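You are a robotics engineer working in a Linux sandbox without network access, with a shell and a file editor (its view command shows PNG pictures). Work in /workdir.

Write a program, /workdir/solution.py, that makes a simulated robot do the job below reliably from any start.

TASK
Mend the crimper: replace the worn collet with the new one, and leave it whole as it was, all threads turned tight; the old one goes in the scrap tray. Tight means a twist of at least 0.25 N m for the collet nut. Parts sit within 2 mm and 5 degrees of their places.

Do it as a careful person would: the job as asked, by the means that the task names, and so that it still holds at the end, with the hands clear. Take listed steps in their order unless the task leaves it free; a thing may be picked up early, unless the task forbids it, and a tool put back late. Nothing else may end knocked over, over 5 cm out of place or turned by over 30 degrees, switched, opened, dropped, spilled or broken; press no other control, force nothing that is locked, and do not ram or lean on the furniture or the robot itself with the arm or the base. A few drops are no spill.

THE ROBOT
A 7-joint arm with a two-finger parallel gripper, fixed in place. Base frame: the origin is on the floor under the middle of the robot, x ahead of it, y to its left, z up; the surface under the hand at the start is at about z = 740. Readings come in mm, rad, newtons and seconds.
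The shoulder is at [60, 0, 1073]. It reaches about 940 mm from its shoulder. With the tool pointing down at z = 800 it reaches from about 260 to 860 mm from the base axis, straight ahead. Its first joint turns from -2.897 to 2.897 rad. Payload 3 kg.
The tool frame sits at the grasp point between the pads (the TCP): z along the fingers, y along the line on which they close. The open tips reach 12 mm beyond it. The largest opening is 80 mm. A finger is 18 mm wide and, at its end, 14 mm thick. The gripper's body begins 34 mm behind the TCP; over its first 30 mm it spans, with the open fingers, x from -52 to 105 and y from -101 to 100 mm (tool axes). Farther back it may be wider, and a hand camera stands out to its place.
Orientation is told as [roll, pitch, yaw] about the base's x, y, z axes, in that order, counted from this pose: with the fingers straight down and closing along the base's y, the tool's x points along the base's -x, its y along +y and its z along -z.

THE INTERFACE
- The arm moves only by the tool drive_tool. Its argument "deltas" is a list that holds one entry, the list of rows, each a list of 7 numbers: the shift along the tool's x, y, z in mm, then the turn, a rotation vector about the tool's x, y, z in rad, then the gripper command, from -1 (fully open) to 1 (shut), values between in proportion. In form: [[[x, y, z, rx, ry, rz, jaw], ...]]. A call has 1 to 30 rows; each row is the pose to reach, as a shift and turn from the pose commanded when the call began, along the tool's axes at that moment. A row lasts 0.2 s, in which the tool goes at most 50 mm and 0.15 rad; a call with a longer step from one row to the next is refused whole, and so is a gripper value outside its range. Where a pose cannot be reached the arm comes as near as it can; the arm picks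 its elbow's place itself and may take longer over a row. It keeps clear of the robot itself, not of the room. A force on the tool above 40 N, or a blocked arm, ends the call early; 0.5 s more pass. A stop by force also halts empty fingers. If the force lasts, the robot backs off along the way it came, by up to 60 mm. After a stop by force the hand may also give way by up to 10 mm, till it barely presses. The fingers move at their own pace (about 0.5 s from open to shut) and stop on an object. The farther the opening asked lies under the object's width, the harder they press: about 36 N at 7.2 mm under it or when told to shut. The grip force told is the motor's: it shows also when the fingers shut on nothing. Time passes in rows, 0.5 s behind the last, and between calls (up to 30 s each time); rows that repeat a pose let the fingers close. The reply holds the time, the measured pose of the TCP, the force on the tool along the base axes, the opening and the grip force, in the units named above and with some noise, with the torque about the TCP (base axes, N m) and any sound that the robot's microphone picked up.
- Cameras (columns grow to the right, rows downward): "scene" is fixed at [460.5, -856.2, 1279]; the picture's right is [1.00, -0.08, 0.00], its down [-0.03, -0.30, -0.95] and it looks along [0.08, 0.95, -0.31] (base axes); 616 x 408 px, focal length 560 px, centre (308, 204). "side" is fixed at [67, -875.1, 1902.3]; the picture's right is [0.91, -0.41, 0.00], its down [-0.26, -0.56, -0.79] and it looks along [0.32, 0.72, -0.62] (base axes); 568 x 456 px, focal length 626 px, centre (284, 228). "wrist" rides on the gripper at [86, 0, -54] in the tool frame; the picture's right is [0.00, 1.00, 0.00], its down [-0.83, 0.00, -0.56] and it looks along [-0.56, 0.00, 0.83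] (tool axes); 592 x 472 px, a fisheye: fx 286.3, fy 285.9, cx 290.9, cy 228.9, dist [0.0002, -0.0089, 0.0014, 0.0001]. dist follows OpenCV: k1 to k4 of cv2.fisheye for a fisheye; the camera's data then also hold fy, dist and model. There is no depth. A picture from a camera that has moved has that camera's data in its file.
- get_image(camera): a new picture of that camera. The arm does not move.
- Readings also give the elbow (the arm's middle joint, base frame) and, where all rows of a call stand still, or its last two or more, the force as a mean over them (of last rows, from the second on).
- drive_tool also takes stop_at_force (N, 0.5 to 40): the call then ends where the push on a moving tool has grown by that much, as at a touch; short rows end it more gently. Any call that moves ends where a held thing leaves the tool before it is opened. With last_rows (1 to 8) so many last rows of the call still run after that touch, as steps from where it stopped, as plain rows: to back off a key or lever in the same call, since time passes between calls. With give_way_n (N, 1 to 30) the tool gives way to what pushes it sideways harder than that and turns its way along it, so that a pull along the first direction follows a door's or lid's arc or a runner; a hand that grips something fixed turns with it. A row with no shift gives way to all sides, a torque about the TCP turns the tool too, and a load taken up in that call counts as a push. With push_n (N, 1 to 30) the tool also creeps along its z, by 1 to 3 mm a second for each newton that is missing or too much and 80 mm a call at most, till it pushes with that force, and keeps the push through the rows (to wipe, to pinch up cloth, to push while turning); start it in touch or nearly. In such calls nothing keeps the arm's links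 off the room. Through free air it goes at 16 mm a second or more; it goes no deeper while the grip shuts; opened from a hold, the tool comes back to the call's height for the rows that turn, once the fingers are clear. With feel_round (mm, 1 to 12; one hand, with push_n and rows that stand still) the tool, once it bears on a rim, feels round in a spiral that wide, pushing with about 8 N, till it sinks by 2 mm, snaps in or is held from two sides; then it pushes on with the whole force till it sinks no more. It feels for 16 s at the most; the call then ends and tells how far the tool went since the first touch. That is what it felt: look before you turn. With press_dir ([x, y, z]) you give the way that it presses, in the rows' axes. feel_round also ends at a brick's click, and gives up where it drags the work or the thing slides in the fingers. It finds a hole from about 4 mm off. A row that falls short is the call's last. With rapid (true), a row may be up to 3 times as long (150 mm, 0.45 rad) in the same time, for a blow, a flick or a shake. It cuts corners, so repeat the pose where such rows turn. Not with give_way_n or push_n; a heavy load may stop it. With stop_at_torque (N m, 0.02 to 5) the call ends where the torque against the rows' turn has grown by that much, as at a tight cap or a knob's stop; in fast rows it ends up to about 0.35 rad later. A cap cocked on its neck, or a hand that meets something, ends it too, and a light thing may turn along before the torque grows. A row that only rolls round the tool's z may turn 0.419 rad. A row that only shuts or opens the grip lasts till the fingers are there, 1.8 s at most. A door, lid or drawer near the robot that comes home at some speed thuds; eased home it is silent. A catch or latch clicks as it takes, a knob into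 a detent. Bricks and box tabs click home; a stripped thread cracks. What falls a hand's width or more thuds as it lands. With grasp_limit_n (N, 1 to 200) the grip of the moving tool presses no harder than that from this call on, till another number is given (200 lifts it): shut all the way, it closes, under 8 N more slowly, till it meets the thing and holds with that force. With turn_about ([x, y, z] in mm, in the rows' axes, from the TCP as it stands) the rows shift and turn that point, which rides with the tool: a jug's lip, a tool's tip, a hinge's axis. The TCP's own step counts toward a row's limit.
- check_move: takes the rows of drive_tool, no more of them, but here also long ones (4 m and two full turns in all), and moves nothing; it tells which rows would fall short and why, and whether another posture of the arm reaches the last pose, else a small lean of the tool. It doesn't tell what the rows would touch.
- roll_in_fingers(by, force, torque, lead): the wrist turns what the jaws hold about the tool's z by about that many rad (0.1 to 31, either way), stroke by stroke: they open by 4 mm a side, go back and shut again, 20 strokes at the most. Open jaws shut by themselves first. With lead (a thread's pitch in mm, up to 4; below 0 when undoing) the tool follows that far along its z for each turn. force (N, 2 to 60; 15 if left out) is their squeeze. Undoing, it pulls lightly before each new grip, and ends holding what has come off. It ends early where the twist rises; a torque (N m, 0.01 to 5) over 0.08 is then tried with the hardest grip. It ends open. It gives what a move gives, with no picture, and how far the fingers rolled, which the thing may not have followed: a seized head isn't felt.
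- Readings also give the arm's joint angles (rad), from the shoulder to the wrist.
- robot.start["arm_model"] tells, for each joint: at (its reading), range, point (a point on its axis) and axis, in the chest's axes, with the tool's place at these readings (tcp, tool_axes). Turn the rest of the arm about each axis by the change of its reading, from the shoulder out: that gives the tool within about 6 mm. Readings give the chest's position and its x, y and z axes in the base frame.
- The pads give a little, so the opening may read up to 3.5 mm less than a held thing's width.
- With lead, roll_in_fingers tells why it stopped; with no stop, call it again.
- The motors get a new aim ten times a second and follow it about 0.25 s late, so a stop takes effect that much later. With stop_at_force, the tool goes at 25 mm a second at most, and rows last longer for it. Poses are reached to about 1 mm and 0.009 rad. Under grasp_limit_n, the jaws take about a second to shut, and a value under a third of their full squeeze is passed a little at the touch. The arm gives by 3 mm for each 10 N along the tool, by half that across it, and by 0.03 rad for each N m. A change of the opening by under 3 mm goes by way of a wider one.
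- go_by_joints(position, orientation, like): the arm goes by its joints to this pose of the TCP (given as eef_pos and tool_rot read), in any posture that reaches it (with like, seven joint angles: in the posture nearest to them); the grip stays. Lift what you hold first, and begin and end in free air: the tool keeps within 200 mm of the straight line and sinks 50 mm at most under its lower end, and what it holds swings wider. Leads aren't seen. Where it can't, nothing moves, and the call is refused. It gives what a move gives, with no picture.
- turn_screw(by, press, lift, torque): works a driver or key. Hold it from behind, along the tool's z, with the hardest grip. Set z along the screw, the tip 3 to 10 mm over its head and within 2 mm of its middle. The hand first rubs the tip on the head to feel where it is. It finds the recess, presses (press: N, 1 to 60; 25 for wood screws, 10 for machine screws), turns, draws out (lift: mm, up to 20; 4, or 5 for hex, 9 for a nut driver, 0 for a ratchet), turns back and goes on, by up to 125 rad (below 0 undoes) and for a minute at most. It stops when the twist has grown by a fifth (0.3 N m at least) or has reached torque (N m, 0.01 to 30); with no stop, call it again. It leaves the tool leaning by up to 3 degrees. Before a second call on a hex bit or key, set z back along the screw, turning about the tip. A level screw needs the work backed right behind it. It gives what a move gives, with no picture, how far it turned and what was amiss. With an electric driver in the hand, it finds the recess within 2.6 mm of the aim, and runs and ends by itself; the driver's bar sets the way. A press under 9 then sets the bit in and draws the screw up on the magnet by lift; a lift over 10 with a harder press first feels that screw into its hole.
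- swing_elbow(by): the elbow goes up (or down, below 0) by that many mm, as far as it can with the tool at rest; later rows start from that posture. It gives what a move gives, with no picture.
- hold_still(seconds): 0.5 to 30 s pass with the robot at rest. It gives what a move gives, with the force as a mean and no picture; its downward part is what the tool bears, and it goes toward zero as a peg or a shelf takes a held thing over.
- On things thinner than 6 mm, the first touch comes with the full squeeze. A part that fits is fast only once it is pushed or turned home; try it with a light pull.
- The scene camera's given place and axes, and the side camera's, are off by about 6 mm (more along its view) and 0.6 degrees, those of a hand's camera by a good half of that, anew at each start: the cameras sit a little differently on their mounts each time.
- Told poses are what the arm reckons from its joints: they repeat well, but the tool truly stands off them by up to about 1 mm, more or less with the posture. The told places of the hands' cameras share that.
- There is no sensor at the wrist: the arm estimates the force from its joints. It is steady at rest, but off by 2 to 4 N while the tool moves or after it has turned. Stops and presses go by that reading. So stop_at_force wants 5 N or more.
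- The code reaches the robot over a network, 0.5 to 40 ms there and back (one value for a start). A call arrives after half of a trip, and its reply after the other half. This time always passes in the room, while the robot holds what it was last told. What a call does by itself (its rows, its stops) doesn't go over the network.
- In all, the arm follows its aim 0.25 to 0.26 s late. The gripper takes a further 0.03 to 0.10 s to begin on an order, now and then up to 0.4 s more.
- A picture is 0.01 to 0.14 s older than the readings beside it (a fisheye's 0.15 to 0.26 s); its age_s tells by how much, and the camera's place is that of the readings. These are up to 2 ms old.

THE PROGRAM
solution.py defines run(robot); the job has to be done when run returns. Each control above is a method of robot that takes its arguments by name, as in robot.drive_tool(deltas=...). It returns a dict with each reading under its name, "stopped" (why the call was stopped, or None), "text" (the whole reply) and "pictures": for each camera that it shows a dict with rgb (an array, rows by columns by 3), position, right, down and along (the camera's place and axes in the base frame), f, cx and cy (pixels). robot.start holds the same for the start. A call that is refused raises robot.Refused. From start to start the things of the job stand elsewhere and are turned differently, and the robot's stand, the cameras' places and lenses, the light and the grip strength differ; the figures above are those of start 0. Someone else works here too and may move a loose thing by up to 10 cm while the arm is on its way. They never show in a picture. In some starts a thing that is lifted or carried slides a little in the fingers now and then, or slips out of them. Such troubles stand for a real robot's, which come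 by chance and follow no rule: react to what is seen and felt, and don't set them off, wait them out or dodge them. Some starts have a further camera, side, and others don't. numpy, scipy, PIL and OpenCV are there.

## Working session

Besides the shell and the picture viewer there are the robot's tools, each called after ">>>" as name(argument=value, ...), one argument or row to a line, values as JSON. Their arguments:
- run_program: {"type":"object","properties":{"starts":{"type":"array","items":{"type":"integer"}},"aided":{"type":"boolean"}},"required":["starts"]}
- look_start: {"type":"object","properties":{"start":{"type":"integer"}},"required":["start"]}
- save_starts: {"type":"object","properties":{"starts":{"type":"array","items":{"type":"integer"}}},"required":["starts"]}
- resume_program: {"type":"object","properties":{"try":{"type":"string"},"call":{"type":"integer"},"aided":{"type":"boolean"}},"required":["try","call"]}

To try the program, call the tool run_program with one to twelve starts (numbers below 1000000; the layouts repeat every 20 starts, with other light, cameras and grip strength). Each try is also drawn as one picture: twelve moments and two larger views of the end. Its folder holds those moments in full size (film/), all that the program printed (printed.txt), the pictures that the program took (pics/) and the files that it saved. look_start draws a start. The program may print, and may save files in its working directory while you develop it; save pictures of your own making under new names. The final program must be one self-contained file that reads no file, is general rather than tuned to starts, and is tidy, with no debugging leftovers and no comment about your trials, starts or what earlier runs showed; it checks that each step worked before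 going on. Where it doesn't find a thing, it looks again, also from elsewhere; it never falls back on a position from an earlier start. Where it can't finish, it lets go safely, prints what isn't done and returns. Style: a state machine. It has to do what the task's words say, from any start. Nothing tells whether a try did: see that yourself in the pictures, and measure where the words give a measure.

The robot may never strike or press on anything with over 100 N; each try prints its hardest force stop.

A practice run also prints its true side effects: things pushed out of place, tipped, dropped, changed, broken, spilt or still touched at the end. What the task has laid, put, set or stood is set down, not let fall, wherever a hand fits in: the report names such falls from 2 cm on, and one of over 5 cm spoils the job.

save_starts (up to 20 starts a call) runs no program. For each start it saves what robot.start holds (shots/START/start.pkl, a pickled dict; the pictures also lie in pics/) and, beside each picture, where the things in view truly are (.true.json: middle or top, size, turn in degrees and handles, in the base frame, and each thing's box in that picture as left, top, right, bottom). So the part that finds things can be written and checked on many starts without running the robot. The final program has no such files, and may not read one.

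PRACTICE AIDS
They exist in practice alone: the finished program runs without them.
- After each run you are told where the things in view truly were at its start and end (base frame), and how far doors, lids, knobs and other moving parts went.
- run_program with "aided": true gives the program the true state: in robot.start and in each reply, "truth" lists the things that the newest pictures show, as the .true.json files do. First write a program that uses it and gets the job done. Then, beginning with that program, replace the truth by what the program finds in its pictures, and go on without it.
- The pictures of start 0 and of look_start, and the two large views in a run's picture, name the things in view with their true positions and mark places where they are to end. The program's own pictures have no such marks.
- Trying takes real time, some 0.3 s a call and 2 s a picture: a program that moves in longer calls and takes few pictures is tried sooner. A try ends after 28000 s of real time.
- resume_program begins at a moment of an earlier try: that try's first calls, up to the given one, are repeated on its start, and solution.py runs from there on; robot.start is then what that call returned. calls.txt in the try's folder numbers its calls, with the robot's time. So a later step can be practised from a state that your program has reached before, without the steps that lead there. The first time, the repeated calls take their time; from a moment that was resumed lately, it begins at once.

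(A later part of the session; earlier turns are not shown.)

```bash
cd /workdir && cat p2_bench.py
```

```text
# ---------------------------------------------------------------- the bench

def block(xs, ys, zs):
    """Points on the faces of a box."""
    points = grid(*(np.linspace(low, high, int((high - low) / 9) + 2) for low, high in (xs, ys, zs)))
    return points[((points == points.min(0)) | (points == points.max(0))).any(1)]


HAND = np.vstack([block((-52, 35), (-101, 101), (-90, -PALM_DEPTH)),
                  block((35, 105), (-28, 28), (-90, -PALM_DEPTH)),
                  *(circle(58, -depth, 36) for depth in range(100, 280, 12))])
FINGER = np.vstack([block((-9, 9), (0, 14), (-10, TIP_REACH)), block((-12, 12), (5, 26), (-PALM_DEPTH, -10))])
WRIST = np.vstack([circle(62 * np.cos(angle), -62 * np.sin(angle), 30) for angle in np.arange(0, 1.6, .25)])


def hand_points(position, axes, width):
    """Points on hand and wrist. The fingers may come closer to things than the rest."""
    finger = FINGER + [0, width / 2, 0]
    fingers = np.vstack([finger, finger * [1, -1, 1]]) @ axes.T + 5 * UP
    inward = unit(-position * [1, 1, 0])
    wrist = -207 * axes[:, 2] + 88 * unit(inward - axes[:, 2] * (inward @ axes[:, 2]))
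    return np.vstack([HAND @ axes.T, fingers, WRIST + wrist]) + position


def yaw_limits(position):
    """The yaws that the last joint allows at this place."""
    bearing = np.arctan2(position[1], position[0])
    return bearing - 1.8, bearing + 3.3


class Pose(NamedTuple):
    """Where the hand is to be, and how far open."""
    position: np.ndarray
    yaw: float
    tilt: float
    width: float

    def is_like(self, other):
        return (np.linalg.norm(self.position - other.position) < 15
                and abs(self.yaw - other.yaw) < .3 and abs(self.tilt - other.tilt) < .25)

    def drawn_back(self, body):
        """Moved back till the palm clears the body and the tips what it rests on; None if the pads would miss it."""
        along, corners = tool_axes(self.yaw, self.tilt)[:, 2], body.corners()
        tips = self.position[2] - TIP_REACH * np.cos(self.tilt) - 9 * abs(np.sin(self.tilt))
        back = max(0, ((self.position - corners) @ along).max() - PALM_DEPTH + 4,
                   (corners[:, 2].min() + 2 - tips) / np.cos(self.tilt))
        return self._replace(position=self.position - back * along) if back < 9 else None


class Bench:
    """A map of the table round the crimper, and where the parts and the tray stand on it."""
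    CELL = 3.

    def __init__(self, crimper):
        self.crimper, self.parts, self.tray = crimper, {}, None
        steps = np.arange(-WORK_RADIUS, WORK_RADIUS, self.CELL)
        self.origin = crimper.centre[:2] - WORK_RADIUS
        self.cells = grid(steps, steps, [0])[:, [1, 0, 2]] + [*crimper.centre[:2], 0]
        self.bare = np.zeros((len(steps), len(steps)), bool)
        self.pale, self.beyond, self.aside = self.bare.copy(), self.bare.copy(), self.bare.copy()

    @property
    def table(self):
        return self.crimper.foot[2]

    @property
    def spindle(self):
        return self.crimper.centre[:2]

    def bodies(self, but=None):
        return [self.crimper, *(body for shape, body in self.parts.items() if shape is not but)]

    def fitted_part(self, shape, rise=0.):
        return Body.standing(shape, self.spindle, self.table + shape.seat + rise)

    def on_spindle(self, body):
        return np.linalg.norm(body.centre[:2] - self.spindle) < 6 and body.lean < .3

    def on_table(self, body):
        return body.lean < .1 and abs(body.foot[2] - self.table) < 2.5

    def stack_top(self):
        return max(body.corners()[:, 2].max() for body in self.bodies() if self.on_spindle(body))

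    def cell_of(self, points):
        return np.rint((points[..., :2] - self.origin) / self.CELL).astype(np.int32)

    def at(self, layer, points):
        column, row = np.clip(self.cell_of(points), 0, len(layer) - 1).T
        return layer[row, column]

    def footprint(self, points):
        layer = np.zeros(self.bare.shape, np.uint8)
        return cv2.fillConvexPoly(layer, cv2.convexHull(self.cell_of(points)), 1)

    def lay_flat(self, view, image, height):
        """The image as it falls on the map's cells at this height; zero where they don't show."""
        points = self.cells + (self.table + height) * UP
        return (view.read(image, points) * view.shows(points)).reshape(self.bare.shape)

    def distance_to(self, layer):
        return cv2.distanceTransform((layer == 0).astype(np.uint8), cv2.DIST_L2, 5) * self.CELL

    def find_edges(self, views):
        """Mark what lies beyond the table's edges: long lines, alike in all views, with no table behind them."""
        def mean_of(image):
            seen = sum(self.lay_flat(view, np.ones_like(view.steepness), 0) for view in views)
            return sum(self.lay_flat(view, image(view), 0) for view in views) / np.maximum(seen, 1)

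        steep, bare = mean_of(lambda view: np.minimum(view.steepness, .5)), mean_of(View.bare_table)
        middle, far, near = len(steep) // 2, int(190 / self.CELL), int(100 / self.CELL)
        for turns, lines in ((0, slice(middle - far, middle + far)), (1, slice(middle - near, middle + far)),
                             (3, slice(middle - far, middle + near))):
            profile = np.percentile(np.rot90(steep, turns)[lines, :middle - near], 15, axis=0)
            edge = np.flatnonzero(profile >= .6 * profile.max()).max()
            if profile.max() > .15 and edge > 0 and np.rot90(bare, turns)[lines, :edge].mean() < .2:
                np.rot90(self.beyond, turns)[:, :edge] = True
                if turns:
                    np.rot90(self.aside, turns)[:, :max(edge - near, 0)] = True

    def note(self, view):
        """Add what the view shows of bare table and of pale things."""
        bare = self.lay_flat(view, view.bare_table(), 0) & ~self.beyond
        if bare.any() and (not self.bare.any() or self.bare[bare].mean() > .5):
            light = self.lay_flat(view, view.tint[..., 2], 0)
            self.bare |= bare
            self.pale |= light > np.median(light[bare]) - .1

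    def find_tray(self, views, others):
        """Fit the tray where it stood, or else to a large red patch; False if it isn't in the views."""
        def guesses():
            if self.tray:
                yield self.tray
            for view in views:
                red = self.lay_flat(view, view.coloured("red"), TRAY.height / 2) & ~self.beyond
                red = cv2.morphologyEx(red.astype(np.uint8), cv2.MORPH_OPEN, disc(5))
                for middle in cv2.connectedComponentsWithStats(red)[3][1:]:
                    centre = np.array([*(self.origin + middle * self.CELL), self.table + TRAY.height / 2])
                    turned = [Tray(TRAY, centre, turn(UP * yaw)) for yaw in np.arange(0, np.pi, .08)]
                    yield from best_shifts(best_shifts(turned, views, others, level_shifts(24, 2), 6),
                                           views, others, level_shifts(6, 1), 1)

        for guess in guesses():
            tray = fitted(guess, views, others, (6, 6, .01, 1e-4, 1e-4, .1), reaches=(10, 6, 4, 3, 2))
            if agreement(tray, views, others) > 1.8 * GOOD_MATCH:
                self.tray = tray
                return True
        return False

    def heights(self, but=None):
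        """How high things stand over each cell."""
        known = self.footprint(circle(PLATE_REACH + 15, 0, 24) + self.crimper.foot)
        for body in self.parts.values():
            known |= cv2.dilate(self.footprint(body.corners()), disc(8))
        if self.tray:
            known |= self.footprint(self.tray.rectangle(25, 0))
        free = cv2.dilate((self.bare | self.beyond).astype(np.uint8), disc(1))
        unknown = 1 - free
        heights = unknown * PLATE_TOP
        if but in self.parts:
            own = cv2.dilate(self.footprint(self.parts[but].corners()), disc(6))
            heights[cv2.morphologyEx(unknown & ~own, cv2.MORPH_CLOSE, disc(3)) < own] = 0
        heights[cv2.morphologyEx(unknown & ~known, cv2.MORPH_OPEN, disc(4)) > 0] = 85
        # Large pale things are leaflets, which lean back from their foot.
        pale = cv2.morphologyEx(unknown & self.pale & ~known, cv2.MORPH_OPEN, disc(3))
        leaflet = cv2.morphologyEx(unknown & ~known, cv2.MORPH_OPEN, disc(16)) & cv2.dilate(pale, disc(15))
        leaflet = cv2.dilate(leaflet, disc(10)) & cv2.morphologyEx(unknown, cv2.MORPH_OPEN, disc(8))
        heights = np.where(leaflet, np.minimum(LEAFLET_SLOPE * self.distance_to(free & self.bare), 280), heights)
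        heights[self.aside] = 120
        if self.tray:
            heights[self.footprint(self.tray.rectangle(0, 0)) > 0] = TRAY.height
            heights[self.footprint(self.tray.rectangle(-5, 0)) > 0] = TRAY_FLOOR
        for body in self.bodies(but):
            for corners in body.corners().reshape(len(body.shape.drums), -1, 3):
                heights = np.maximum(heights, self.footprint(corners) * (corners[:, 2].max() - self.table))
        return heights

    def clearance(self, heights, points):
        return (points[:, 2] - self.table - self.at(heights, points)).min()

    def free_places(self, shape, count=8):
        """(cost, place) of roomy spots on the table, near the crimper and on the robot's side."""
        room = self.distance_to(~self.bare | (self.heights(shape) > 0)).ravel() - shape.radius
        offset = self.cells[:, :2] - self.spindle
        cost = (np.maximum(50 - room, 0) / 2 + np.linalg.norm(offset, axis=1) / 20
                + np.maximum(offset @ unit(self.spindle), -60) / 20)
        cost[(room < 20) | (np.linalg.norm(self.cells, axis=1) < 330)] = np.inf
        places = []
        while len(places) < count and np.isfinite(cost.min()):
            place = self.cells[cost.argmin()] + self.table * UP
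            places.append((cost.min(), place))
            cost[np.linalg.norm(self.cells[:, :2] - place[:2], axis=1) < 45] = np.inf
        return places

    def supports(self, xy):
        """The heights at which a loose thing may rest here."""
        distance = np.linalg.norm(xy - self.spindle)
        levels = [0.] * bool(distance > 60) + [PLATE_TOP] * bool(55 < distance < PLATE_REACH)
        levels += [DECK_TOP] * bool(20 < distance < 60)
        if self.tray and self.tray.holds(np.array([*xy, 0])):
            levels = [TRAY_FLOOR]
        return self.table + np.array(levels)

    def guesses(self, shape, views, count=14):
        """Rough poses at the places where the views show something of the part's colour."""
        possible = (self.distance_to(self.bare) < 25) | (self.footprint(circle(PLATE_REACH, 0, 24) + self.crimper.foot) > 0)
        if self.tray:
            possible |= self.footprint(self.tray.rectangle(0, 0)) > 0
        spots = self.cells.reshape(*self.bare.shape, 3)[::3, ::3][possible[::3, ::3]]
        spots = np.array([[*spot[:2], level] for spot in spots for level in self.supports(spot[:2])])
        radius = min(shape.radius, shape.height)
        around = np.vstack([circle(.6 * radius, .8 * radius, 6), circle(.3 * radius, 1.2 * radius, 3)])
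        points = (spots[:, None] + around).reshape(-1, 3)
        hits, looks = np.zeros(len(points)), np.zeros(len(points))
        for view in views:
            shown = view.shows(points, self.bodies(shape))
            hits += shown * view.read(view.coloured(shape.colour) & ~view.bare_table(), points)
            looks += shown
        hits, looks = hits.reshape(len(spots), -1).sum(1), looks.reshape(len(spots), -1).sum(1)
        likely = hits / (looks + 3) * np.where(self.at(self.bare, spots), 1, .8)
        poses = []
        for _ in range(count):
            if likely.max() < .3:
                break
            spot = spots[likely.argmax()]
            poses += resting_poses(shape, spot, spot[2])
            likely[(np.linalg.norm(spots - spot, axis=1) < 10 + radius / 2) & (spots[:, 2] == spot[2])] = 0
        return poses

    def spindle_guesses(self, shape):
        """The part on the spindle: home, or stuck on its way there."""
        return [self.fitted_part(shape, rise) for rise in range(0, 36, 3)]


# ---------------------------------------------------------------- the arm

class Setback(Exception):
    """A step did not work out; it is begun again with a fresh look."""


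class Arm:
    """Moves the tool by poses in the base frame and keeps track of the commanded pose."""

    def __init__(self, robot):
        self.robot, self.reading = robot, robot.start
        self.width = FULL_OPENING
        self.held = None          # the part in the fingers, in the tool's frame
        self.take_measured_pose()

    @property
    def measured_position(self):
        return np.array(self.reading["eef_pos"], float)

    @property
    def measured_axes(self):
        return Rotation.from_euler("xyz", self.reading["tool_rot"]).as_matrix() @ TOOL_DOWN

    @property
    def opening(self):
        return self.reading["opening"]

    @property
    def load(self):
        """The held part in the base frame."""
        return self.held.moved(self.measured_axes, self.measured_position)

    def take_load(self, body):
        self.held = body.moved(self.measured_axes.T, -self.measured_position @ self.measured_axes)

    def take_measured_pose(self):
        self.position, self.axes = self.measured_position, self.measured_axes
        rough_yaw = np.arctan2(self.position[1], self.position[0]) - self.reading["joint angles"][6]
        self.yaw = np.unwrap([rough_yaw, np.arctan2(-self.axes[0, 1], self.axes[1, 1])])[1]
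        self.tilt = np.arcsin(self.axes[2, 0])

    def rows(self, poses):
        jaw = float(np.clip(1 - 2 * self.width / FULL_OPENING, -1, 1))
        return [[*((position - self.position) @ self.axes).tolist(),
                 *Rotation.from_matrix(self.axes.T @ tool_axes(yaw, tilt)).as_rotvec().tolist(), jaw]
                for position, yaw, tilt in poses]

    def reaches(self, pose):
        position, yaw, tilt, _ = pose
        way = [(position + 80 * UP, self.yaw + (yaw - self.yaw) * part, tilt * part) for part in (0, .5, 1)]
        reply = self.robot.check_move(deltas=[self.rows([*way, (position, yaw, tilt)])])
        return "every row is in reach" in reply["text"]

    def drive(self, poses, **options):
        """Run through the poses; False if a touch that was asked for ended that early."""
        self.reading = self.robot.drive_tool(deltas=[self.rows([*poses, poses[-1]])], **options)
        stopped = self.reading["stopped"] or ""
        fell_short = "out of reach" in self.reading["text"]
        way = poses[-1][0] - self.position
        if fell_short or (stopped and "on the row's line" not in stopped):
            self.take_measured_pose()
        else:
            gone = (self.measured_position - self.position) @ way / max(way @ way, 1e-9) if stopped else 1
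            self.position, (self.yaw, self.tilt) = self.position + gone * way, poses[-1][1:]
            self.axes = tool_axes(self.yaw, self.tilt)
        self.check_grip()
        if fell_short:
            raise Setback("a pose was out of reach")
        if stopped and "stop_at_force" not in options:
            raise Setback(f"the arm was {stopped}")
        return not stopped

    def check_grip(self):
        if self.held and self.opening < 6:
            name, self.held = self.held.shape.name, None
            raise Setback(f"the {name} slipped out of the fingers")

    def move(self, position=None, yaw=None, tilt=None, step=35., swing=.13, **options):
        """A straight move, in rows of at most step and swing."""
        start = np.array([*self.position, self.yaw, self.tilt])
        end = np.array([*(self.position if position is None else position),
                        self.yaw if yaw is None else yaw, self.tilt if tilt is None else tilt])
        count = int(max(np.linalg.norm((end - start)[:3]) / step, np.linalg.norm((end - start)[3:]) / swing)) + 1
        poses = [(pose[:3], *pose[3:]) for pose in np.linspace(start, end, count + 1)[1:]]
        return all(self.drive(poses[first:first + 29], **options) for first in range(0, count, 29))

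    def rise(self, by, **options):
        return self.move(self.position + by * UP, **options)

    def touch_down(self, height, force=TOUCH_FORCE, step=3.):
        """Sink slowly to this height; True if something was met on the way."""
        return not self.move([*self.position[:2], height], step=step, stop_at_force=force)

    def open(self):
        self.width, self.held = min(self.opening + GRASP_PLAY, FULL_OPENING), None
        self.move()

    def close(self):
        self.width = 0.
        self.move(grasp_limit_n=GRIP_FORCE)

    def settle(self):
        self.reading = self.robot.hold_still(seconds=.8)
        self.check_grip()
```

```bash
cd /workdir && sed -n 1,420p p3_job.py
```

```text
# ---------------------------------------------------------------- the job

class State(enum.Enum):
    SURVEY = "find the crimper, the tray and the new collet"
    PULL_GUARD = "take off the finger guard"
    UNDO_NUT = "take off the collet nut"
    LIFT_RING = "take off the thrust ring"
    SCRAP_COLLET = "put the worn collet in the scrap tray"
    FIT_COLLET = "fit the new collet"
    FIT_RING = "fit the thrust ring"
    FIT_NUT = "screw the collet nut on and tighten it"
    FIT_GUARD = "fit the finger guard"
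    CHECK = "check the finished job"
    RECOVER = "free the hand"
    GIVE_UP = "give up"
    LET_GO = "let go where the hand is"
    DONE = "done"


ATTEMPTS = 6
LOOK_HEIGHT = 50.
TILTS = np.arange(-.6, .91, .05)
# Poses from the crimper's foot that map the table and show the camera's mounting error: x, y, z, yaw, tilt.
SURVEY_POSES = ((-130, 0, 260, 0, 0), (0, 0, 260, 0, 0), (0, 0, 180, 1.6, 0), (0, 0, 180, -1.1, 0),
                (70, 0, 180, 0, 0), (0, 0, 165, 0, .45), (0, 0, 165, 0, -.35), (0, 0, 140, 0, 0))
# Places, from the crimper, to look for a thing that isn't where it was.
LOOKOUTS = ((-110, 0), (20, -170), (20, 150), (100, 0), (-130, -190), (-130, 170))
# Offsets at which a part is tried on the spindle; the camera judges x less well than y.
FEELING_PATTERN = ((0, 0), (0, 0), (-.9, 0), (.9, 0), (0, -.8), (0, .8), (-1.8, 0), (1.8, 0),
                   (-1, -1), (1, 1), (-1, 1), (1, -1), (-2.8, 0), (2.8, 0), (0, -1.7), (0, 1.7))


class Job:
    def __init__(self, robot):
        self.robot, self.arm = robot, Arm(robot)
        self.camera = Camera(robot.start["pictures"]["wrist"], self.arm.position, self.arm.axes)
        self.bench = None
        self.blocked = []         # grasps that ran into something
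        self.steps = {
            State.SURVEY: self.survey,
            State.PULL_GUARD: lambda: self.take_off(GUARD),
            State.UNDO_NUT: lambda: self.take_off(NUT),
            State.LIFT_RING: lambda: self.take_off(RING),
            State.SCRAP_COLLET: self.scrap,
            State.FIT_COLLET: lambda: self.put_on(NEW),
            State.FIT_RING: lambda: self.put_on(RING),
            State.FIT_NUT: self.put_on_nut,
            State.FIT_GUARD: lambda: self.put_on(GUARD, SNAP_FORCE),
            State.CHECK: self.check,
        }

    def run(self):
        """The state machine: each step leads to the next, a setback by way of RECOVER back to the step."""
        to_do, setbacks, state = list(self.steps), 0, State.SURVEY
        while state is not State.DONE:
            try:
                if state is State.RECOVER:
                    self.free_hand()
                    state = to_do[0]
                elif state is State.GIVE_UP:
                    print("Not done:", "; ".join(step.value for step in to_do))
                    self.free_hand()
                    state = State.DONE
                elif state is State.LET_GO:
                    self.let_go_here()
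                    state = State.DONE
                else:
                    self.steps[state]()
                    print("Done:", to_do.pop(0).value)
                    setbacks, state = 0, to_do[0] if to_do else State.DONE
            except (Setback, self.robot.Refused) as trouble:
                print(f"Setback ({state.value}): {trouble}")
                setbacks += 1
                way_out = {State.GIVE_UP: State.LET_GO, State.LET_GO: State.DONE}
                state = way_out.get(state, State.RECOVER if setbacks < ATTEMPTS else State.GIVE_UP)

    # ------------------------------------------------------------ steps

    def survey(self):
        self.bench = None
        crimper = self.find_crimper()
        views = []
        for *offset, yaw, tilt in SURVEY_POSES:
            self.arm.move(crimper.foot + offset, yaw, tilt)
            views.append(self.look())
        self.calibrate(views, crimper)
        self.bench = bench = Bench(crimper)
        for shape in (GUARD, NUT, RING, WORN):
            bench.parts[shape] = bench.fitted_part(shape)
        bench.find_edges(views)
        for view in views:
            bench.note(view)
        if not bench.find_tray(views[:5], bench.bodies()):
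            self.search_tray()
        self.search(NEW, views[:5])

    def take_off(self, shape):
        """Take a part off the spindle and stand it on the table."""
        body = self.locate(shape)
        if self.bench.on_spindle(body):
            if shape is NUT:
                self.unscrew(body)
            else:
                self.pick(body)
            self.draw_off()
            self.park()
        self.stand_up(shape)

    def scrap(self):
        bench = self.bench
        body = self.locate(WORN)
        if not self.holds_scrap(body):
            self.pick(body)
            self.draw_off()
            self.set_down(lambda: [(0, bench.tray.foot + TRAY_FLOOR * UP)], self.tray_is_at)
            if not self.holds_scrap(self.locate(WORN)):
                raise Setback("the worn collet isn't in the tray")

    def put_on(self, shape, force=TOUCH_FORCE, rise=0.):
        """Bring a part home on the spindle; rise is how far over its seat it comes to rest."""
        bench = self.bench
        home = bench.table + shape.seat + rise

        def is_home(body):
            return bench.on_spindle(body) and body.lean < .07 and body.foot[2] < home + 2.5

        body = self.locate(shape)
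        if not bench.on_spindle(body) and not bench.on_table(body):
            body = self.stand_up(shape)
        if not is_home(body):
            self.pick(body)
            self.draw_off()
            self.insert(home, force)
            self.let_go()
            if not is_home(self.locate(shape)):
                raise Setback(f"the {shape.name} isn't home")

    def put_on_nut(self):
        self.put_on(NUT, rise=THREAD_LENGTH)
        self.start_thread(self.bench.parts[NUT])
        self.tighten()
        nut = self.locate(NUT)
        if not self.bench.on_spindle(nut) or nut.foot[2] > self.bench.table + NUT.seat + 1.2:
            raise Setback("the collet nut isn't all the way down")

    def check(self):
        self.scrap()
        self.put_on(GUARD, SNAP_FORCE)
        self.hover(self.bench.crimper.foot + [-100, 0, 240], 0)

    def free_hand(self):
        """Set down what the hand holds, and draw back."""
        if self.bench is None:
            return
        if self.arm.held:
            self.draw_off()
            self.park()
        else:
            if self.arm.width == 0:
                self.arm.open()
            self.arm.rise(max(self.bench.table + 160 - self.arm.position[2], 0))

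    def let_go_here(self):
        """The last resort: lower what the hand holds till it rests on something."""
        if self.arm.held and self.arm.touch_down(self.bench.table):
            self.let_go()

    # ------------------------------------------------------------ looking

    def look(self):
        self.arm.settle()
        rgb = self.robot.get_image(camera="wrist")["pictures"]["wrist"]["rgb"]
        view = View(self.camera, rgb, self.arm.measured_position, self.arm.measured_axes, self.arm.opening)
        if self.bench:
            self.bench.note(view)
        return view

    def find_crimper(self):
        """Find the guard on the crimper's deck: in one view from afar, then with a second from nearer."""
        arm = self.arm
        arm.rise(max(NOMINAL_TABLE + 300 - arm.position[2], 0))
        height = arm.position[2]
        spots = grid(np.arange(250, 800, 10), np.arange(-600, 610, 10), [NOMINAL_TABLE + GUARD.seat])
        spots = spots[np.linalg.norm(spots[:, :2], axis=1) < 830]
        points = (spots[:, None] + np.vstack([circle(24, 50, 8), circle(24, 15, 8)])).reshape(-1, 3)
        for lookout in ((430, 200), (430, 50), (380, 350), (430, -150), (380, -350)):
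            arm.move([*lookout, height], 0, 0)
            far = self.look()
            yellow = (far.read(far.coloured("yellow"), points) & far.shows(points)).reshape(len(spots), -1).mean(1)
            guesses = []
            while yellow.max() > .3 and len(guesses) < 40:
                spot = spots[yellow.argmax()]
                guesses.append(Body.standing(GUARD, spot, spot[2]))
                yellow[np.linalg.norm(spots - spot, axis=1) < 30] = 0
            for guard in best_shifts(guesses, [far], [], level_shifts(20, 2), 3):
                if agreement(fitted(guard, [far], [], (5, 5, 5, 1e-4, 1e-4, 1e-4)), [far], []) < GOOD_MATCH:
                    continue
                arm.move([*(guard.centre[:2] - [60, 0]), height])
                near = self.look()
                guard, = best_shifts([guard], [near], [], level_shifts(20, 2), 1)
                crimper = Body.standing(CRIMPER, guard.centre, guard.foot[2] - GUARD.seat)
                self.fit_crimper([near], crimper, guard, calibrate=False)
                if min(agreement(guard, [near], []), agreement(crimper, [near], [guard])) > GOOD_MATCH:
                    table = circle(120, 0, 60) + crimper.foot
                    self.camera.cast[:2] = np.median(near.read(near.tint, table), axis=0)[:2]
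                    return Body.standing(CRIMPER, crimper.centre, NOMINAL_TABLE)
        raise Setback("the crimper wasn't found")

    def fit_crimper(self, views, crimper, guard, calibrate):
        """Fit crimper and guard as one; with calibrate, also how the camera sits on the hand."""
        foot = crimper.foot

        def adjust(x):
            crimper.centre = foot + x[:3] + CRIMPER.height / 2 * UP
            guard.centre = crimper.foot + (GUARD.seat + GUARD.height / 2) * UP
            if calibrate:
                self.camera.correct(x[3:])

        fit(views, [crimper, guard], [], adjust, [20] * 3 + ([4] * 3 + [.008] * 3) * calibrate,
            (14, 10, 6, 4, 3, 2, 2) if calibrate else (5, 3, 2))

    def calibrate(self, views, crimper):
        guard = Body.standing(GUARD, crimper.centre, crimper.foot[2] + GUARD.seat)
        self.fit_crimper(views, crimper, guard, calibrate=True)
        if min(agreement(guard, [view], []) for view in views) < GOOD_MATCH:
            self.camera.correct(np.zeros(6))
            raise Setback("the views of the crimper don't agree")

    def lookouts(self, first):
        """Pairs of views from above, at this place first and then all round the crimper."""
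        for xy in (first[:2], *(self.bench.spindle + LOOKOUTS)):
            views = []
            for yaw in (-.6, .6):
                self.hover(np.array([*xy, self.bench.table + 170]), yaw, width=FULL_OPENING)
                views.append(self.look())
            yield views

    def search_tray(self):
        bench = self.bench
        for views in self.lookouts(bench.tray.centre if bench.tray else bench.spindle):
            if bench.find_tray(views, self.in_the_way()):
                return
        raise Setback("the scrap tray wasn't found")

    def in_the_way(self):
        return [*self.bench.bodies(), *([self.arm.load] if self.arm.held else [])]

    def search(self, shape, at_hand=None):
        """Find a part in whatever pose; at_hand are views to try before new ones are taken."""
        bench = self.bench
        last = bench.parts.pop(shape, None)
        lookouts = self.lookouts(last.centre if last else self.arm.position)
        for views in itertools.chain([at_hand] if at_hand else [], lookouts):
            others = bench.bodies()
            guesses = best_shifts(bench.guesses(shape, views), views, others, level_shifts(12, 2), 8)
            guesses += best_shifts(bench.spindle_guesses(shape), views, others, level_shifts(2, 1), 1)
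            found = [fitted(guess, views, others, (5, 5, 2, .1, .1, .2)) for guess in guesses]
            found = sorted(((agreement(body, views, others), body) for body in found), key=lambda pair: -pair[0])
            tried = []
            for score, body in found:
                if score > .6 * GOOD_MATCH and all(np.linalg.norm(body.centre - place) > 15 for place in tried):
                    tried.append(body.centre)
                    if views is at_hand and score > 1.5 * GOOD_MATCH and bench.on_table(body):
                        bench.parts[shape] = Body.standing(shape, body.centre, bench.table)
                    else:
                        self.inspect(body)
                    if shape in bench.parts:
                        return
        raise Setback(f"the {shape.name} wasn't found")

    def inspect(self, guess):
        """Look closely from two sides; if the part is there, note it with its pose."""
        bench, shape = self.bench, guess.shape
        low, high = yaw_limits(guess.centre)
        if abs(guess.axis[2]) > .7:
            yaws = (-.9, .9)
        else:
            first = (np.arctan2(guess.axis[1], guess.axis[0]) - low + .3) % np.pi + low - .3
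            yaws = np.clip([first, first + np.pi], low, high)
        views = []
        for yaw in yaws:
            self.hover(guess.centre + (shape.radius + LOOK_HEIGHT) * UP, yaw, width=FULL_OPENING)
            views.append(self.look())
        others = bench.bodies()
        guesses = [pose for level in bench.supports(guess.centre[:2]) for pose in resting_poses(shape, guess.centre, level)]
        guesses = [guess, *best_shifts([guess, *guesses], views, others, level_shifts(12, 1), 5)]
        found = [fitted(pose, views, others, (4, 4, 4, .2, .2, .2), reaches=(6, 4, 3, 2, 2)) for pose in guesses]
        body = max(found, key=lambda body: agreement(body, views, others))
        if agreement(body, views, others) > GOOD_MATCH:
            bench.parts[shape] = body

    def locate(self, shape):
        """Make sure where a part is, from right above the pose in which the hand would take it."""
        bench = self.bench
        for _ in range(3):
            if shape in bench.parts:
                guess = bench.parts[shape]
                position, yaw, tilt, width = self.plan_grasp(guess)
                self.hover(position + LOOK_HEIGHT * UP, yaw, tilt, width)
                views, others = [self.look()], bench.bodies(shape)
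                if bench.on_spindle(guess):
                    guess, = best_shifts([guess], views, others, grid([0], [0], np.arange(-7, 7.1, .5)), 1)
                    guess = fitted(guess, views, others, (.01, 1, 2, 1e-4, 1e-4, 1e-4))
                    if shape is not NUT and abs(guess.foot[2] - bench.table - shape.seat) < 2:
                        guess = bench.fitted_part(shape)
                else:
                    guess, = best_shifts([guess], views, others, level_shifts(8, 1), 1)
                body = fitted(guess, views, others, (3, 3, .01, 1e-3, 1e-3, .1))
                if agreement(body, views, others) > GOOD_MATCH:
                    bench.parts[shape] = body
                    return body
            self.search(shape)
        raise Setback(f"the {shape.name} doesn't stay put")

    def holds_scrap(self, body):
        """Whether the worn collet lies in the tray, as the tray stands now."""
        bench = self.bench
        if bench.on_spindle(body):
            return False
        if not bench.find_tray([self.look()], bench.bodies()):
            self.search_tray()
        return bench.tray.holds(body.centre) and body.corners()[:, 2].min() < bench.table + TRAY_FLOOR + 4

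    def tray_is_at(self, view, place):
        if not self.bench.find_tray([view], self.in_the_way()):
            self.search_tray()
            return False
        return np.linalg.norm((self.bench.tray.centre - place)[:2]) < 4

    def is_free(self, view, place):
        """Whether the view shows bare table at this place; if not, the place is struck off the map."""
        bench, radius = self.bench, self.arm.held.shape.radius + 14
        points = level_shifts(radius, 2)
        points = points[np.linalg.norm(points, axis=1) < radius] + place
        points = points[view.shows(points) & ~view.read(view.silhouette(self.arm.load, 7), points)]
        tint = view.read(view.tint, points) - self.camera.cast
        foreign = (view.read(view.steepness, points) > .5) | (abs(tint[:, :2]).max(1) > .3)
        if foreign.sum() > .02 * len(points):
            bench.bare[bench.footprint(circle(radius, 0, 16) + place) > 0] = False
            return False
        return True

    def check_hold(self, view):
        """Measure how the part sits in the fingers; it may have slid or swung between the pads."""
        expected, frame = self.arm.load, view.axes
        swung = [expected.moved(turn(frame[:, 1] * angle), view.position - turn(frame[:, 1] * angle) @ view.position)
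                 for angle in np.arange(-.6, .61, .1)]
        shifts = grid(range(-6, 7), [0], range(-6, 13)) @ frame.T
        steady = fitted(expected, [view], [], (.5, .3, .05, 1e-3, 1e-3, 1e-3), frame, (3, 2, 2))
        slid = [fitted(guess, [view], [], (3, .3, 3, .003, .1, .003), frame, (6, 4, 3, 2, 2))
                for guess in [expected, *best_shifts(swung, [view], [], shifts, 3)]]
        body = max([steady, *slid], key=lambda body: agreement(body, [view], []) + .05 * (body is steady))
        if agreement(body, [view], []) > .6 * GOOD_MATCH:
            self.arm.take_load(body)

    # ------------------------------------------------------------ planning

    def best_pose(self, options, shape):
        """Of the (cost, pose), the cheapest that is in reach and leaves the hand room."""
        bench, ranked = self.bench, []
        heights = bench.heights(shape)
        maps = [(heights, 12), (cv2.dilate(heights, disc(1)), 1), (cv2.dilate(heights, disc(3)), 1)]
        for cost, pose in options:
            low, high = yaw_limits(pose.position)
            if low <= pose.yaw <= high:
                points = hand_points(pose.position, tool_axes(pose.yaw, pose.tilt), pose.width)
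                cost += sum(weight * max(4 - bench.clearance(layer, points), 0) for layer, weight in maps)
                ranked.append((cost + 80 * sum(pose.is_like(other) for other in self.blocked), pose))
        for _, pose in sorted(ranked, key=lambda option: option[0])[:40]:
            if abs(pose.yaw) < 1 and abs(pose.tilt) < .1 or self.arm.reaches(pose):
                return pose
        raise Setback(f"no pose of the hand suits the {shape.name}")

    def plan_grasp(self, body):
        """A pose that takes the part; a fallen one across its axis if there is room, else by its ends."""
        shape = body.shape
        width = min(2 * shape.radius + GRASP_PLAY, FULL_OPENING)
        if self.bench.on_spindle(body):
            return Pose(body.foot + shape.hold * UP, 0., 0., width)
        standing, heading = body.lean < .1, np.arctan2(body.axis[1], body.axis[0])
        yaws = np.arange(-1.6, 3.3, .2) if abs(body.axis[2]) > .995 else heading + np.pi * np.arange(-1, 3)
        hold = shape.hold if standing or shape is RING else min(shape.hold, shape.drums[0][2] - 4)
        options = []
        for yaw, tilt in itertools.product(yaws, (0, -.15, .15, -.3, .3) if standing else TILTS):
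            axis = body.axis @ tool_axes(yaw, tilt)
            position = body.centre + body.axis * np.copysign(hold - shape.height / 2, -axis[2])
            upright_at = np.arctan2(axis[0], -axis[2])
            lean_left = max(upright_at - TILTS[-1], -.45 - upright_at, 0)
            cost = 30 * abs(tilt) if standing or shape is WORN else 30 * lean_left
            options += [(cost + extra, Pose(position, yaw, tilt, width - extra)) for extra in (0, 10)]
        if abs(body.axis[2]) < .3:
            for yaw, tilt, aside in itertools.product(heading + np.pi * np.arange(-1.5, 2), TILTS[::2], (-5, 0, 5)):
                position = body.centre + aside * tool_axes(yaw, 0)[:, 0]
                options.append((70 + 10 * abs(tilt) + abs(aside), Pose(position, yaw, tilt, shape.height + 14)))
        options = [(cost + 2 * abs(pose.yaw), pose.drawn_back(body)) for cost, pose in options]
        return self.best_pose([option for option in options if option[1]], shape)

    def upright_tilt(self):
        """The tilt of the hand at which the held part stands upright."""
        axis = self.arm.held.axis
        return np.arctan2(axis[0], -axis[2])

    def plan_set_down(self, places):
        """A pose that stands the held part at one of the places, or else lays it there on its side."""
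        held, upright, options = self.arm.held, self.upright_tilt(), []
        width = self.arm.opening + GRASP_PLAY
        tilts = [0.] if abs(held.axis[1]) > .7 else [upright, 0.] if abs(upright) < .2 else TILTS
        for yaw, tilt in itertools.product(np.arange(-1.6, 3.3, .4), tilts):
            body = held.moved(tool_axes(yaw, tilt), 0)
            if body.lean < held.shape.settles:
                cost = 40 * body.lean
            elif abs(body.lean - np.pi / 2) < .2:
                cost = 60 + 40 * abs(body.lean - np.pi / 2)
            else:
                continue
            offset = np.array([*body.centre[:2], body.corners()[:, 2].min()])
            options += [(cost + place_cost + 2 * abs(yaw), Pose(place - offset, yaw, tilt, width))
                        for place_cost, place in places]
```

```bash
cd /workdir && sed -n '421,$p' p3_job.py; cat harness.py; cat dev/ed.py dev/ld.py
```

```text
        return self.best_pose(options, held.shape)

    # ------------------------------------------------------------ moving

    def hover(self, position, yaw, tilt=0., width=None):
        """Go over all that is in the way to this pose, or as low over it as is safe."""
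        arm, bench = self.arm, self.bench
        if width and not arm.held:
            arm.width = width
        heights = np.maximum(cv2.dilate(bench.heights(), disc(3)), 50)
        start, end = np.array([*arm.position[:2], 0, arm.yaw, arm.tilt]), np.array([*position[:2], 0, yaw, tilt])
        lowest = []
        for pose in np.linspace(start, end, int(np.linalg.norm((end - start) * [1, 1, 1, 100, 100]) / 8) + 2):
            axes = tool_axes(*pose[3:])
            points = hand_points(pose[:3], axes, max(arm.width, arm.opening))
            if arm.held:
                points = np.vstack([points, arm.held.moved(axes, pose[:3]).corners()])
            lowest.append(14 - bench.clearance(heights, points))
        level, height = max(lowest), max(position[2], lowest[-1])
        if np.allclose([*arm.position, arm.yaw, arm.tilt], [*position[:2], height, yaw, tilt], atol=.05):
            return
        if level > arm.position[2] + 2:
            arm.rise(level - arm.position[2])
        arm.move([*position[:2], max(level, height)], yaw, tilt)
        if level > height + 2:
            arm.rise(height - level)

    def reach_down(self, pose):
        """From above a part, bring the open fingers round it."""
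        arm = self.arm
        position, yaw, tilt, width = pose
        self.hover(position + LOOK_HEIGHT * UP, yaw, tilt, width)
        arm.move([*position[:2], arm.position[2]], yaw, tilt)
        if arm.touch_down(position[2], TOUCH_FORCE + 2, step=5) and arm.position[2] > position[2] + 3:
            self.blocked.append(pose)
            raise Setback("the fingers met something on their way down")

    def grip(self, shape, span=None):
        self.arm.close()
        if abs(self.arm.opening + 1 - (span or 2 * shape.radius)) > 3.5:
            raise Setback(f"the fingers didn't close on the {shape.name}")

    def take(self, body):
        """From now on the gripped part rides with the hand, centred and squared by the pads."""
        arm = self.arm
        arm.take_load(body)
        axis = arm.held.axis
        squared = unit(axis * ([0, 1, 0] if abs(axis[1]) > .7 else [1, 0, 1]))
        arm.held.axes = turn(np.cross(axis, squared)) @ arm.held.axes
        arm.held.centre[1] = 0
        del self.bench.parts[body.shape]
        self.blocked.clear()

    def pick(self, body):
        pose = self.plan_grasp(body)
        self.reach_down(pose)
        self.grip(body.shape, body.shape.height if abs(body.axis @ self.arm.axes[:, 1]) > .7 else None)
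        self.take(body)

    def draw_off(self):
        """Lift the held part straight up, gently, till it is clear of what it sat on."""
        arm, bench = self.arm, self.bench
        over_spindle = np.linalg.norm(arm.load.centre[:2] - bench.spindle) < 20
        rise = bench.stack_top() + 4 - arm.load.corners()[:, 2].min() if over_spindle else 10
        if rise > 0:
            arm.rise(rise, step=6)

    def let_go(self):
        """Open and draw back; the part is expected to settle where it is."""
        body, bench = self.arm.load, self.bench
        lowest = body.corners()[:, 2].min()
        support = min([*bench.supports(body.centre[:2]), bench.table], key=lambda level: abs(level - lowest))
        if bench.on_spindle(body):
            settled = Body.standing(body.shape, bench.spindle, body.foot[2])
        elif body.lean < body.shape.settles:
            settled = Body.standing(body.shape, body.foot, support)
        else:
            heading = np.arctan2(body.axis[1], body.axis[0])
            settled = Body(body.shape, np.array([*body.centre[:2], support + body.shape.radius]),
                           turn(UP * heading) @ turn([0, np.pi / 2, 0]))
        bench.parts[body.shape] = settled
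        self.arm.open()
        self.arm.rise(LOOK_HEIGHT, step=15)

    def set_down(self, places, is_ready):
        """Set the held part down at one of the places, once a look from above shows it to be ready."""
        arm = self.arm
        for _ in range(5):
            position, yaw, tilt, _ = self.plan_set_down(places())
            self.hover(position + LOOK_HEIGHT * UP, yaw, tilt)
            before = arm.held
            view = self.look()
            self.check_hold(view)
            body = arm.held.moved(tool_axes(yaw, tilt), position)
            place = np.array([*body.centre[:2], self.bench.table])
            steady = np.linalg.norm(arm.held.corners() - before.corners(), axis=1).max() < 2.5
            if is_ready(view, place) and steady:
                break
        else:
            raise Setback("no place was found to set the part down")
        arm.rise(position[2] + 14 - arm.position[2], step=20)
        if not arm.touch_down(position[2] - 12) or arm.position[2] > position[2] + 6:
            raise Setback("the part didn't touch down where the table should be")
        self.let_go()

    def park(self):
        shape = self.arm.held.shape
        self.set_down(lambda: self.bench.free_places(shape), self.is_free)

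    def stand_up(self, shape):
        """See that a part stands upright on the table; a fallen one is turned in up to two goes."""
        for _ in range(4):
            body = self.locate(shape)
            if self.bench.on_table(body):
                return body
            self.pick(body)
            self.draw_off()
            self.park()
        raise Setback(f"the {shape.name} doesn't stand")

    def insert(self, home, force):
        """Lower the held part onto the spindle till its foot is at this height; feel round if it catches."""
        arm, bench = self.arm, self.bench
        mouth = bench.stack_top()

        def pose(xy, height):
            tilt = self.upright_tilt()
            if abs(tilt) > .35:
                raise Setback(f"the {arm.held.shape.name} hangs askew in the fingers")
            return np.array([*xy, height]) - tool_axes(0, tilt) @ arm.held.foot, 0., tilt

        self.hover(*pose(bench.spindle, mouth + 14))
        for offset in np.array(FEELING_PATTERN):
            if not offset.any():
                view = self.look()
                self.check_hold(view)
                others = [*bench.parts.values(), arm.load]
                spindle = fitted(bench.crimper, [view], others, (.5, .5, .3, 1e-4, 1e-4, 1e-4), reaches=(3, 2, 2)).centre[:2]
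            arm.move(*pose(spindle + offset, arm.load.foot[2]), step=10)
            arm.move(*pose(spindle + offset, mouth + 3), step=10)
            miss = np.array([*(spindle + offset - arm.load.foot[:2]), 0])
            arm.move(arm.position + miss)
            arm.touch_down(arm.position[2] + home - 4 - force / 3 - arm.load.foot[2], force)
            if arm.load.foot[2] < home + 1.5:
                return
            arm.rise(mouth + 5 - arm.load.foot[2], step=6)
        raise Setback(f"the {arm.held.shape.name} doesn't go home")

    # ------------------------------------------------------------ the thread

    def stroke_yaws(self):
        first = yaw_limits(self.bench.spindle)[0] + .3
        return first, first + STROKE

    def nut_is_loose(self):
        """A light pull: a nut that is off its thread comes along."""
        arm = self.arm
        before = arm.measured_position[2]
        arm.rise(3.2, step=1.2)
        if arm.measured_position[2] > before + 1.8:
            return True
        arm.rise(-3.2)
        return False

    def unscrew(self, nut):
        arm = self.arm
        first, last = self.stroke_yaws()
        position = np.array([*self.bench.spindle, nut.foot[2] + NUT.hold])
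        thread_end = self.bench.table + NUT.seat + THREAD_LENGTH + NUT.hold
        self.reach_down(self.plan_grasp(nut))
        for _ in range(16):
            arm.move(position, step=10)
            arm.move(yaw=first, swing=.35)
            self.grip(NUT)
            position = position + STROKE_LEAD * UP
            arm.move(position, last, swing=.3)
            if position[2] > thread_end - 2 * STROKE_LEAD and self.nut_is_loose():
                self.take(Body.standing(NUT, arm.measured_position, arm.measured_position[2] - NUT.hold))
                return
            arm.open()
        raise Setback("the collet nut doesn't come off")

    def start_thread(self, nut):
        """Turn the nut under a light push till a pull no longer lifts it."""
        arm = self.arm
        first, last = self.stroke_yaws()
        position = np.array([*self.bench.spindle, nut.foot[2] + NUT.hold])
        self.reach_down(self.plan_grasp(nut))
        for _ in range(5):
            arm.move(position, step=10)
            arm.move(yaw=last, swing=.35)
            self.grip(NUT)
            loose = self.nut_is_loose()
            if loose:
                arm.move(position - 1.5 * UP, step=1)
                arm.move(position - (1.5 + STROKE_LEAD) * UP, first)
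            arm.move([*position[:2], position[2] - STROKE_LEAD * loose], step=1)
            arm.open()
            if not loose:
                return
        raise Setback("the collet nut doesn't catch its thread")

    def firm_twist(self, position, yaw):
        """Turn the seated nut on with a firm grip; the mean twist read while the pads slip on it."""
        arm, twists = self.arm, []
        arm.move(position, yaw + .4, 0.)
        self.grip(NUT)
        while len(twists) < 8 and arm.move(yaw=arm.yaw - .1, swing=.06, stop_at_force=30):
            twists.append(arm.reading["wrist_torque"][2])
        arm.open()
        return np.mean(twists[1:]) if len(twists) > 3 else 0.

    def tighten(self):
        """Run the nut down till the twist rises, then make sure of that twist with a stroke of its own."""
        arm, bench = self.arm, self.bench
        yaw = np.mean(self.stroke_yaws())
        seated = bench.fitted_part(NUT)
        position = seated.foot + NUT.hold * UP
        for _ in range(8):
            arm.move([*position[:2], max(arm.position[2], position[2])], yaw, 0.)
            arm.reading = self.robot.roll_in_fingers(by=20, torque=TIGHTENING_TORQUE, lead=PITCH)
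            arm.take_measured_pose()
            if "rose to the torque" in (arm.reading["stopped"] or ""):
                twist = self.firm_twist(position, yaw)
                print(f"Twist on the collet nut: {twist:.2f} N m")
                if twist > 1.2 * TIGHT:
                    bench.parts[NUT] = seated
                    arm.rise(LOOK_HEIGHT, step=15)
                    return
        raise Setback("the collet nut doesn't come tight")


def run(robot):
    Job(robot).run()
"""dev only: runs core with logging of pictures and of estimates against the truth"""
import sys,pickle,time,traceback; sys.path.insert(0,'/workdir')
import numpy as np, cv2, core as S
np.set_printoptions(precision=2,suppress=True,linewidth=200)
class Spy:
    def __init__(s,r): s.r=r; s.start=r.start; s.Refused=r.Refused; s.truth={}; s.n=0; s.last=r.start
    def __getattr__(s,k):
        def f(**kw):
            r=getattr(s.r,k)(**kw)
            if 'eef_pos' in r: s.last=r
            if k=='get_image':
                s.truth={t['name']:t for t in r.get('truth') or []}; s.n+=1; pic=dict(r['pictures']['wrist']); rgb=pic.pop('rgb')
                fr=sys._getframe(2); tag=fr.f_code.co_name; j=s.job
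                cv2.imwrite(f'x_{s.n:03d}_{tag}.png',rgb[:,:,::-1])
                pk=lambda b:b and (b.shape.name,b.centre,b.axes)
                pickle.dump(dict(pic=pic,truth=r.get('truth'),last={k:v for k,v in s.last.items() if k not in('pictures','truth')},cam=(j.camera.place,j.camera.axes,j.camera.cast),held=pk(j.arm.held),
                    bench=j.bench and dict(bodies=[pk(b) for b in j.bench.bodies()],tray=j.bench.tray and (j.bench.tray.centre,np.arctan2(j.bench.tray.axes[1,0],j.bench.tray.axes[0,0])),beyond=np.packbits(j.bench.beyond),aside=np.packbits(j.bench.aside),origin=j.bench.origin,bare=np.packbits(j.bench.bare),pale=np.packbits(j.bench.pale))),open(f'x_{s.n:03d}_{tag}.pkl','wb'))
            elif k=='roll_in_fingers': print('    roll',r.get('fingers rolled'),r['stopped'],r['eef_pos'],r['tool_rot'],r.get('heard') or '')
            elif r.get('heard') or (r['stopped'] and 'as was asked' not in r['stopped']): print('    !',r.get('heard') or '',(r['stopped'] or '')[:90],r['eef_pos'],'o',r['opening'],'t',r['time_s'])
            return r
        return f
def tr(spy,b):
    t=spy.truth.get(b.shape.name); return '' if not t else 'err %s true tilt %s'%(b.centre-t['centre'],t['tilt'])
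def make(robot):
    spy=Spy(robot); job=spy.job=S.Job(spy)
    def wrap(name,post):
        f=getattr(job,name)
        def g(*a,**k):
            r=f(*a,**k); post(r,*a); return r
        setattr(job,name,g)
    look=job.look
    def sc(b): return '%.2f'%S.agreement(b,[job.lastview],job.bench.bodies(b.shape))
    init=S.View.__init__
    def vi(v,*a): init(v,*a); job.lastview=v
    S.View.__init__=vi
    wrap('locate',lambda b,s:print('  #%d locate'%spy.n,s.name,b.centre,'lean %.2f'%b.lean,sc(b),tr(spy,b)))
    wrap('calibrate',lambda r,v,c:print('  calibrated',c.foot,job.camera.place-job.camera.told_place))
    wrap('search',lambda r,s,*a:print('  #%d search'%spy.n,s.name,job.bench.parts[s].centre,job.bench.parts[s].axis,tr(spy,job.bench.parts[s])))
    wrap('inspect',lambda r,g:print('  #%d inspect'%spy.n,g.centre,g.axis,g.shape in job.bench.parts and sc(job.bench.parts[g.shape])))
    wrap('take',lambda r,b:print('    take',job.arm.held.centre,job.arm.held.axis,'o',job.arm.opening,'yaw %.2f tilt %.2f'%(job.arm.yaw,job.arm.tilt)))
    wrap('check_hold',lambda r,v:print('  #%d hold'%spy.n,job.arm.held.centre,'%.3f'%job.upright_tilt(),'%.2f'%S.agreement(job.arm.load,[v],[]),tr(spy,job.arm.load)))
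    td=job.arm.touch_down
    def touch(h,*a,**k):
        r=td(h,*a,**k)
        if job.arm.held: print('    touch',r,'foot',job.arm.load.foot,'lean %.2f'%job.arm.load.lean,'yaw %.2f tilt %.2f'%(job.arm.yaw,job.arm.tilt),'t',job.arm.reading['time_s'])
        elif r: print('    TOUCH empty',job.arm.position,h)
        return r
    job.arm.touch_down=touch
    return job,spy
class Tee:
    def __init__(s): s.f=open('log.txt','w'); s.o=sys.stdout
    def write(s,t): s.f.write(t)
    def flush(s): s.f.flush()
def logged(fn):
    tee=sys.stdout=Tee(); t=time.process_time()
    try: fn()
    except Exception: print('CRASH',traceback.format_exc())
    sys.stdout=tee.o; tee.f.close()
    for l in open('log.txt'):
        if l.startswith(('Setback','Not done','CRASH','Twist','BREAK')) or 'thud' in l or 'crack' in l: print(l.rstrip()[:150])
    print('cpu %.0f'%(time.process_time()-t))
def run(robot):
    job,spy=make(robot); logged(job.run)
    sys.stdout.flush()
def restore(robot,f):
    """job with the camera and the bench as they were at a saved picture"""
    d=pickle.load(open(f,'rb'))
    if 'wrist' not in (robot.start.get('pictures') or {}):
        r=robot.get_image(camera='wrist'); robot.start['pictures']=r['pictures']
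    job,spy=make(robot); job.camera.place,job.camera.axes,job.camera.cast=d['cam']
    sh={s.name:s for s in (S.CRIMPER,S.GUARD,S.NUT,S.RING,S.NEW,S.WORN)}
    mk=lambda b:b and S.Body(sh[b[0]],b[1],b[2]); B=d['bench']; bs=[mk(b) for b in B['bodies']]
    job.bench=b=S.Bench(bs[0]); b.parts={x.shape:x for x in bs[1:]}; b.tray=S.Tray(S.TRAY,np.array([*B['tray'][0][:2],b.table+15]),S.turn(S.UP*B['tray'][1]))
    un=lambda a:np.unpackbits(a)[:b.bare.size].reshape(b.bare.shape)>0
    if 'beyond' in B: b.beyond,b.aside=un(B['beyond']),un(B['aside'])
    b.bare,b.pale=un(B['bare']),un(B['pale']); job.arm.held=mk(d['held']); job.arm.width=0. if job.arm.held else job.arm.opening
    return job,spy
def breakaway(robot,job,forces=(8,12,16,20,24,28,34,200)):
    """dev: undo strokes of 0.5 rad with rising grip; prints how far the nut followed"""
    arm=job.arm; b=job.bench; P=np.array([*b.spindle,b.table+S.NUT.seat+S.NUT.hold])
    def yaw():
        r=robot.get_image(camera='wrist'); return {x['name']:x for x in r['truth']}['collet nut']['yaw']
    arm.width=61; job.reach_down(P,0); y0=yaw(); out=[]
    for F in forces:
        arm.move(P,-.25); arm.width=0.; arm.move(grasp_limit_n=F); arm.move(); g=arm.reading['grip_force']
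        arm.move(yaw=.25,swing=.06); arm.open(61); y=yaw(); out.append((g,y-y0)); 
        if y-y0>40: break
    print('BREAKAWAY from',y0,out); arm.rise(50)
def sub(s,a,b,n=1):
    assert s.count(a)==n,(s.count(a),a); return s.replace(a,b)
def between(s,a,b,new):
    i=s.index(a); j=s.index(b,i); return s[:i]+new+s[j:]
class F:
    def __init__(s,n): s.p='/workdir/'+{1:'p1_vision.py',2:'p2_bench.py',3:'p3_job.py'}.get(n,n); s.t=open(s.p).read()
    def __enter__(s): return s
    def __exit__(s,e,*a):
        if e is None: open(s.p,'w').write(s.t)
    def sub(s,a,b,n=1): s.t=sub(s.t,a,b,n)
    def between(s,a,b,new): s.t=between(s.t,a,b,new)
import sys,pickle,glob,json; sys.path.insert(0,'/workdir')
import numpy as np, cv2
np.set_printoptions(precision=2,suppress=True,linewidth=200)
def load(S,f,cam=None):
    d=pickle.load(open(f[:-4]+'.pkl','rb')); rgb=cv2.imread(f[:-4]+'.png')[:,:,::-1]; r=d['last']
    P=np.array(r['eef_pos'],float); R=S.Rotation.from_euler('xyz',r['tool_rot']).as_matrix()@S.TOOL_DOWN
    cam=cam or S.Camera(d['pic'],P,R); v=S.View(cam,rgb,P,R,r['opening']); v.rgb=rgb; v.truth={t['name']:t for t in d['truth'] or []}; v.f=f; v.d=d
    return v
def start(S,s):
    r=pickle.load(open(f'/workdir/shots/{s}/start.pkl','rb')); p=r['pictures']['wrist']
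    P=np.array(r['eef_pos'],float); R=S.Rotation.from_euler('xyz',r['tool_rot']).as_matrix()@S.TOOL_DOWN
    v=S.View(S.Camera(p,P,R),p['rgb'],P,R,80); v.rgb=p['rgb']; v.truth={t['name']:t for f in glob.glob(f'/workdir/shots/{s}/pics/*.true.json') for t in json.load(open(f))['things']}
    return v
def draw(v,bodies,s=1,at=None,half=70):
    if at is None: box=(0,0,592,472)
    else:
        u=np.clip(v.project(at).astype(int),half,[592-half,472-half]); box=(u[0]-half,u[1]-half,u[0]+half,u[1]+half)
    im=cv2.resize((255*(v.rgb[box[1]:box[3],box[0]:box[2],::-1]/255.)**.7).astype(np.uint8),None,fx=s,fy=s,interpolation=cv2.INTER_CUBIC)
    for b in bodies:
        for u,w in v.outline(b,bodies)[1]: cv2.circle(im,(int((u-box[0]+.5)*s),int((w-box[1]+.5)*s)),1 if s>1.5 else 0,(0,255,0),-1)
    return im
def sheet(ims,cols,f='/workdir/pics/t.png'):
    ims=list(ims)
    while len(ims)%cols: ims.append(ims[0]*0)
    cv2.imwrite(f,np.vstack([np.hstack(ims[i:i+cols]) for i in range(0,len(ims),cols)]))
def loadc(S,f):
    """view with the calibration the run had, plus held body and bench bodies"""
    v=load(S,f); v.camera.place,v.camera.axes,v.camera.cast=v.d['cam']
    sh={s.name:s for s in (S.CRIMPER,S.GUARD,S.NUT,S.RING,S.NEW,S.WORN)}
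    mk=lambda b:b and S.Body(sh[b[0]],b[1],b[2])
    v.held=mk(v.d['held']); v.load=v.held and v.held.moved(v.axes,v.position)
    v.bodies=[mk(b) for b in v.d['bench']['bodies']] if v.d['bench'] else []
    return v
def bench(S,v):
    B=v.d['bench']; b=S.Bench(v.bodies[0]); b.parts={x.shape:x for x in v.bodies[1:]}; b.tray=B['tray']
    if isinstance(b.tray,tuple) and hasattr(S,'Tray'): b.tray=S.Tray(S.TRAY,np.array([*b.tray[0][:2],b.table+15]),S.turn(S.UP*b.tray[1]))
    un=lambda a:np.unpackbits(a)[:b.bare.size].reshape(b.bare.shape)>0
    if 'beyond' in B: b.beyond,b.aside=un(B['beyond']),un(B['aside'])
    b.bare,b.pale=un(B['bare']),un(B['pale']); return b
def hmap(b,h,s=2):
    im=cv2.applyColorMap(np.clip(h*2,0,255).astype(np.uint8),cv2.COLORMAP_TURBO); im[(h==0)&b.bare]=(200,200,200); im[(h==0)&~b.bare]=(60,60,60)
    return cv2.resize(im.transpose(1,0,2)[::-1,::-1],None,fx=s,fy=s,interpolation=cv2.INTER_NEAREST)
```

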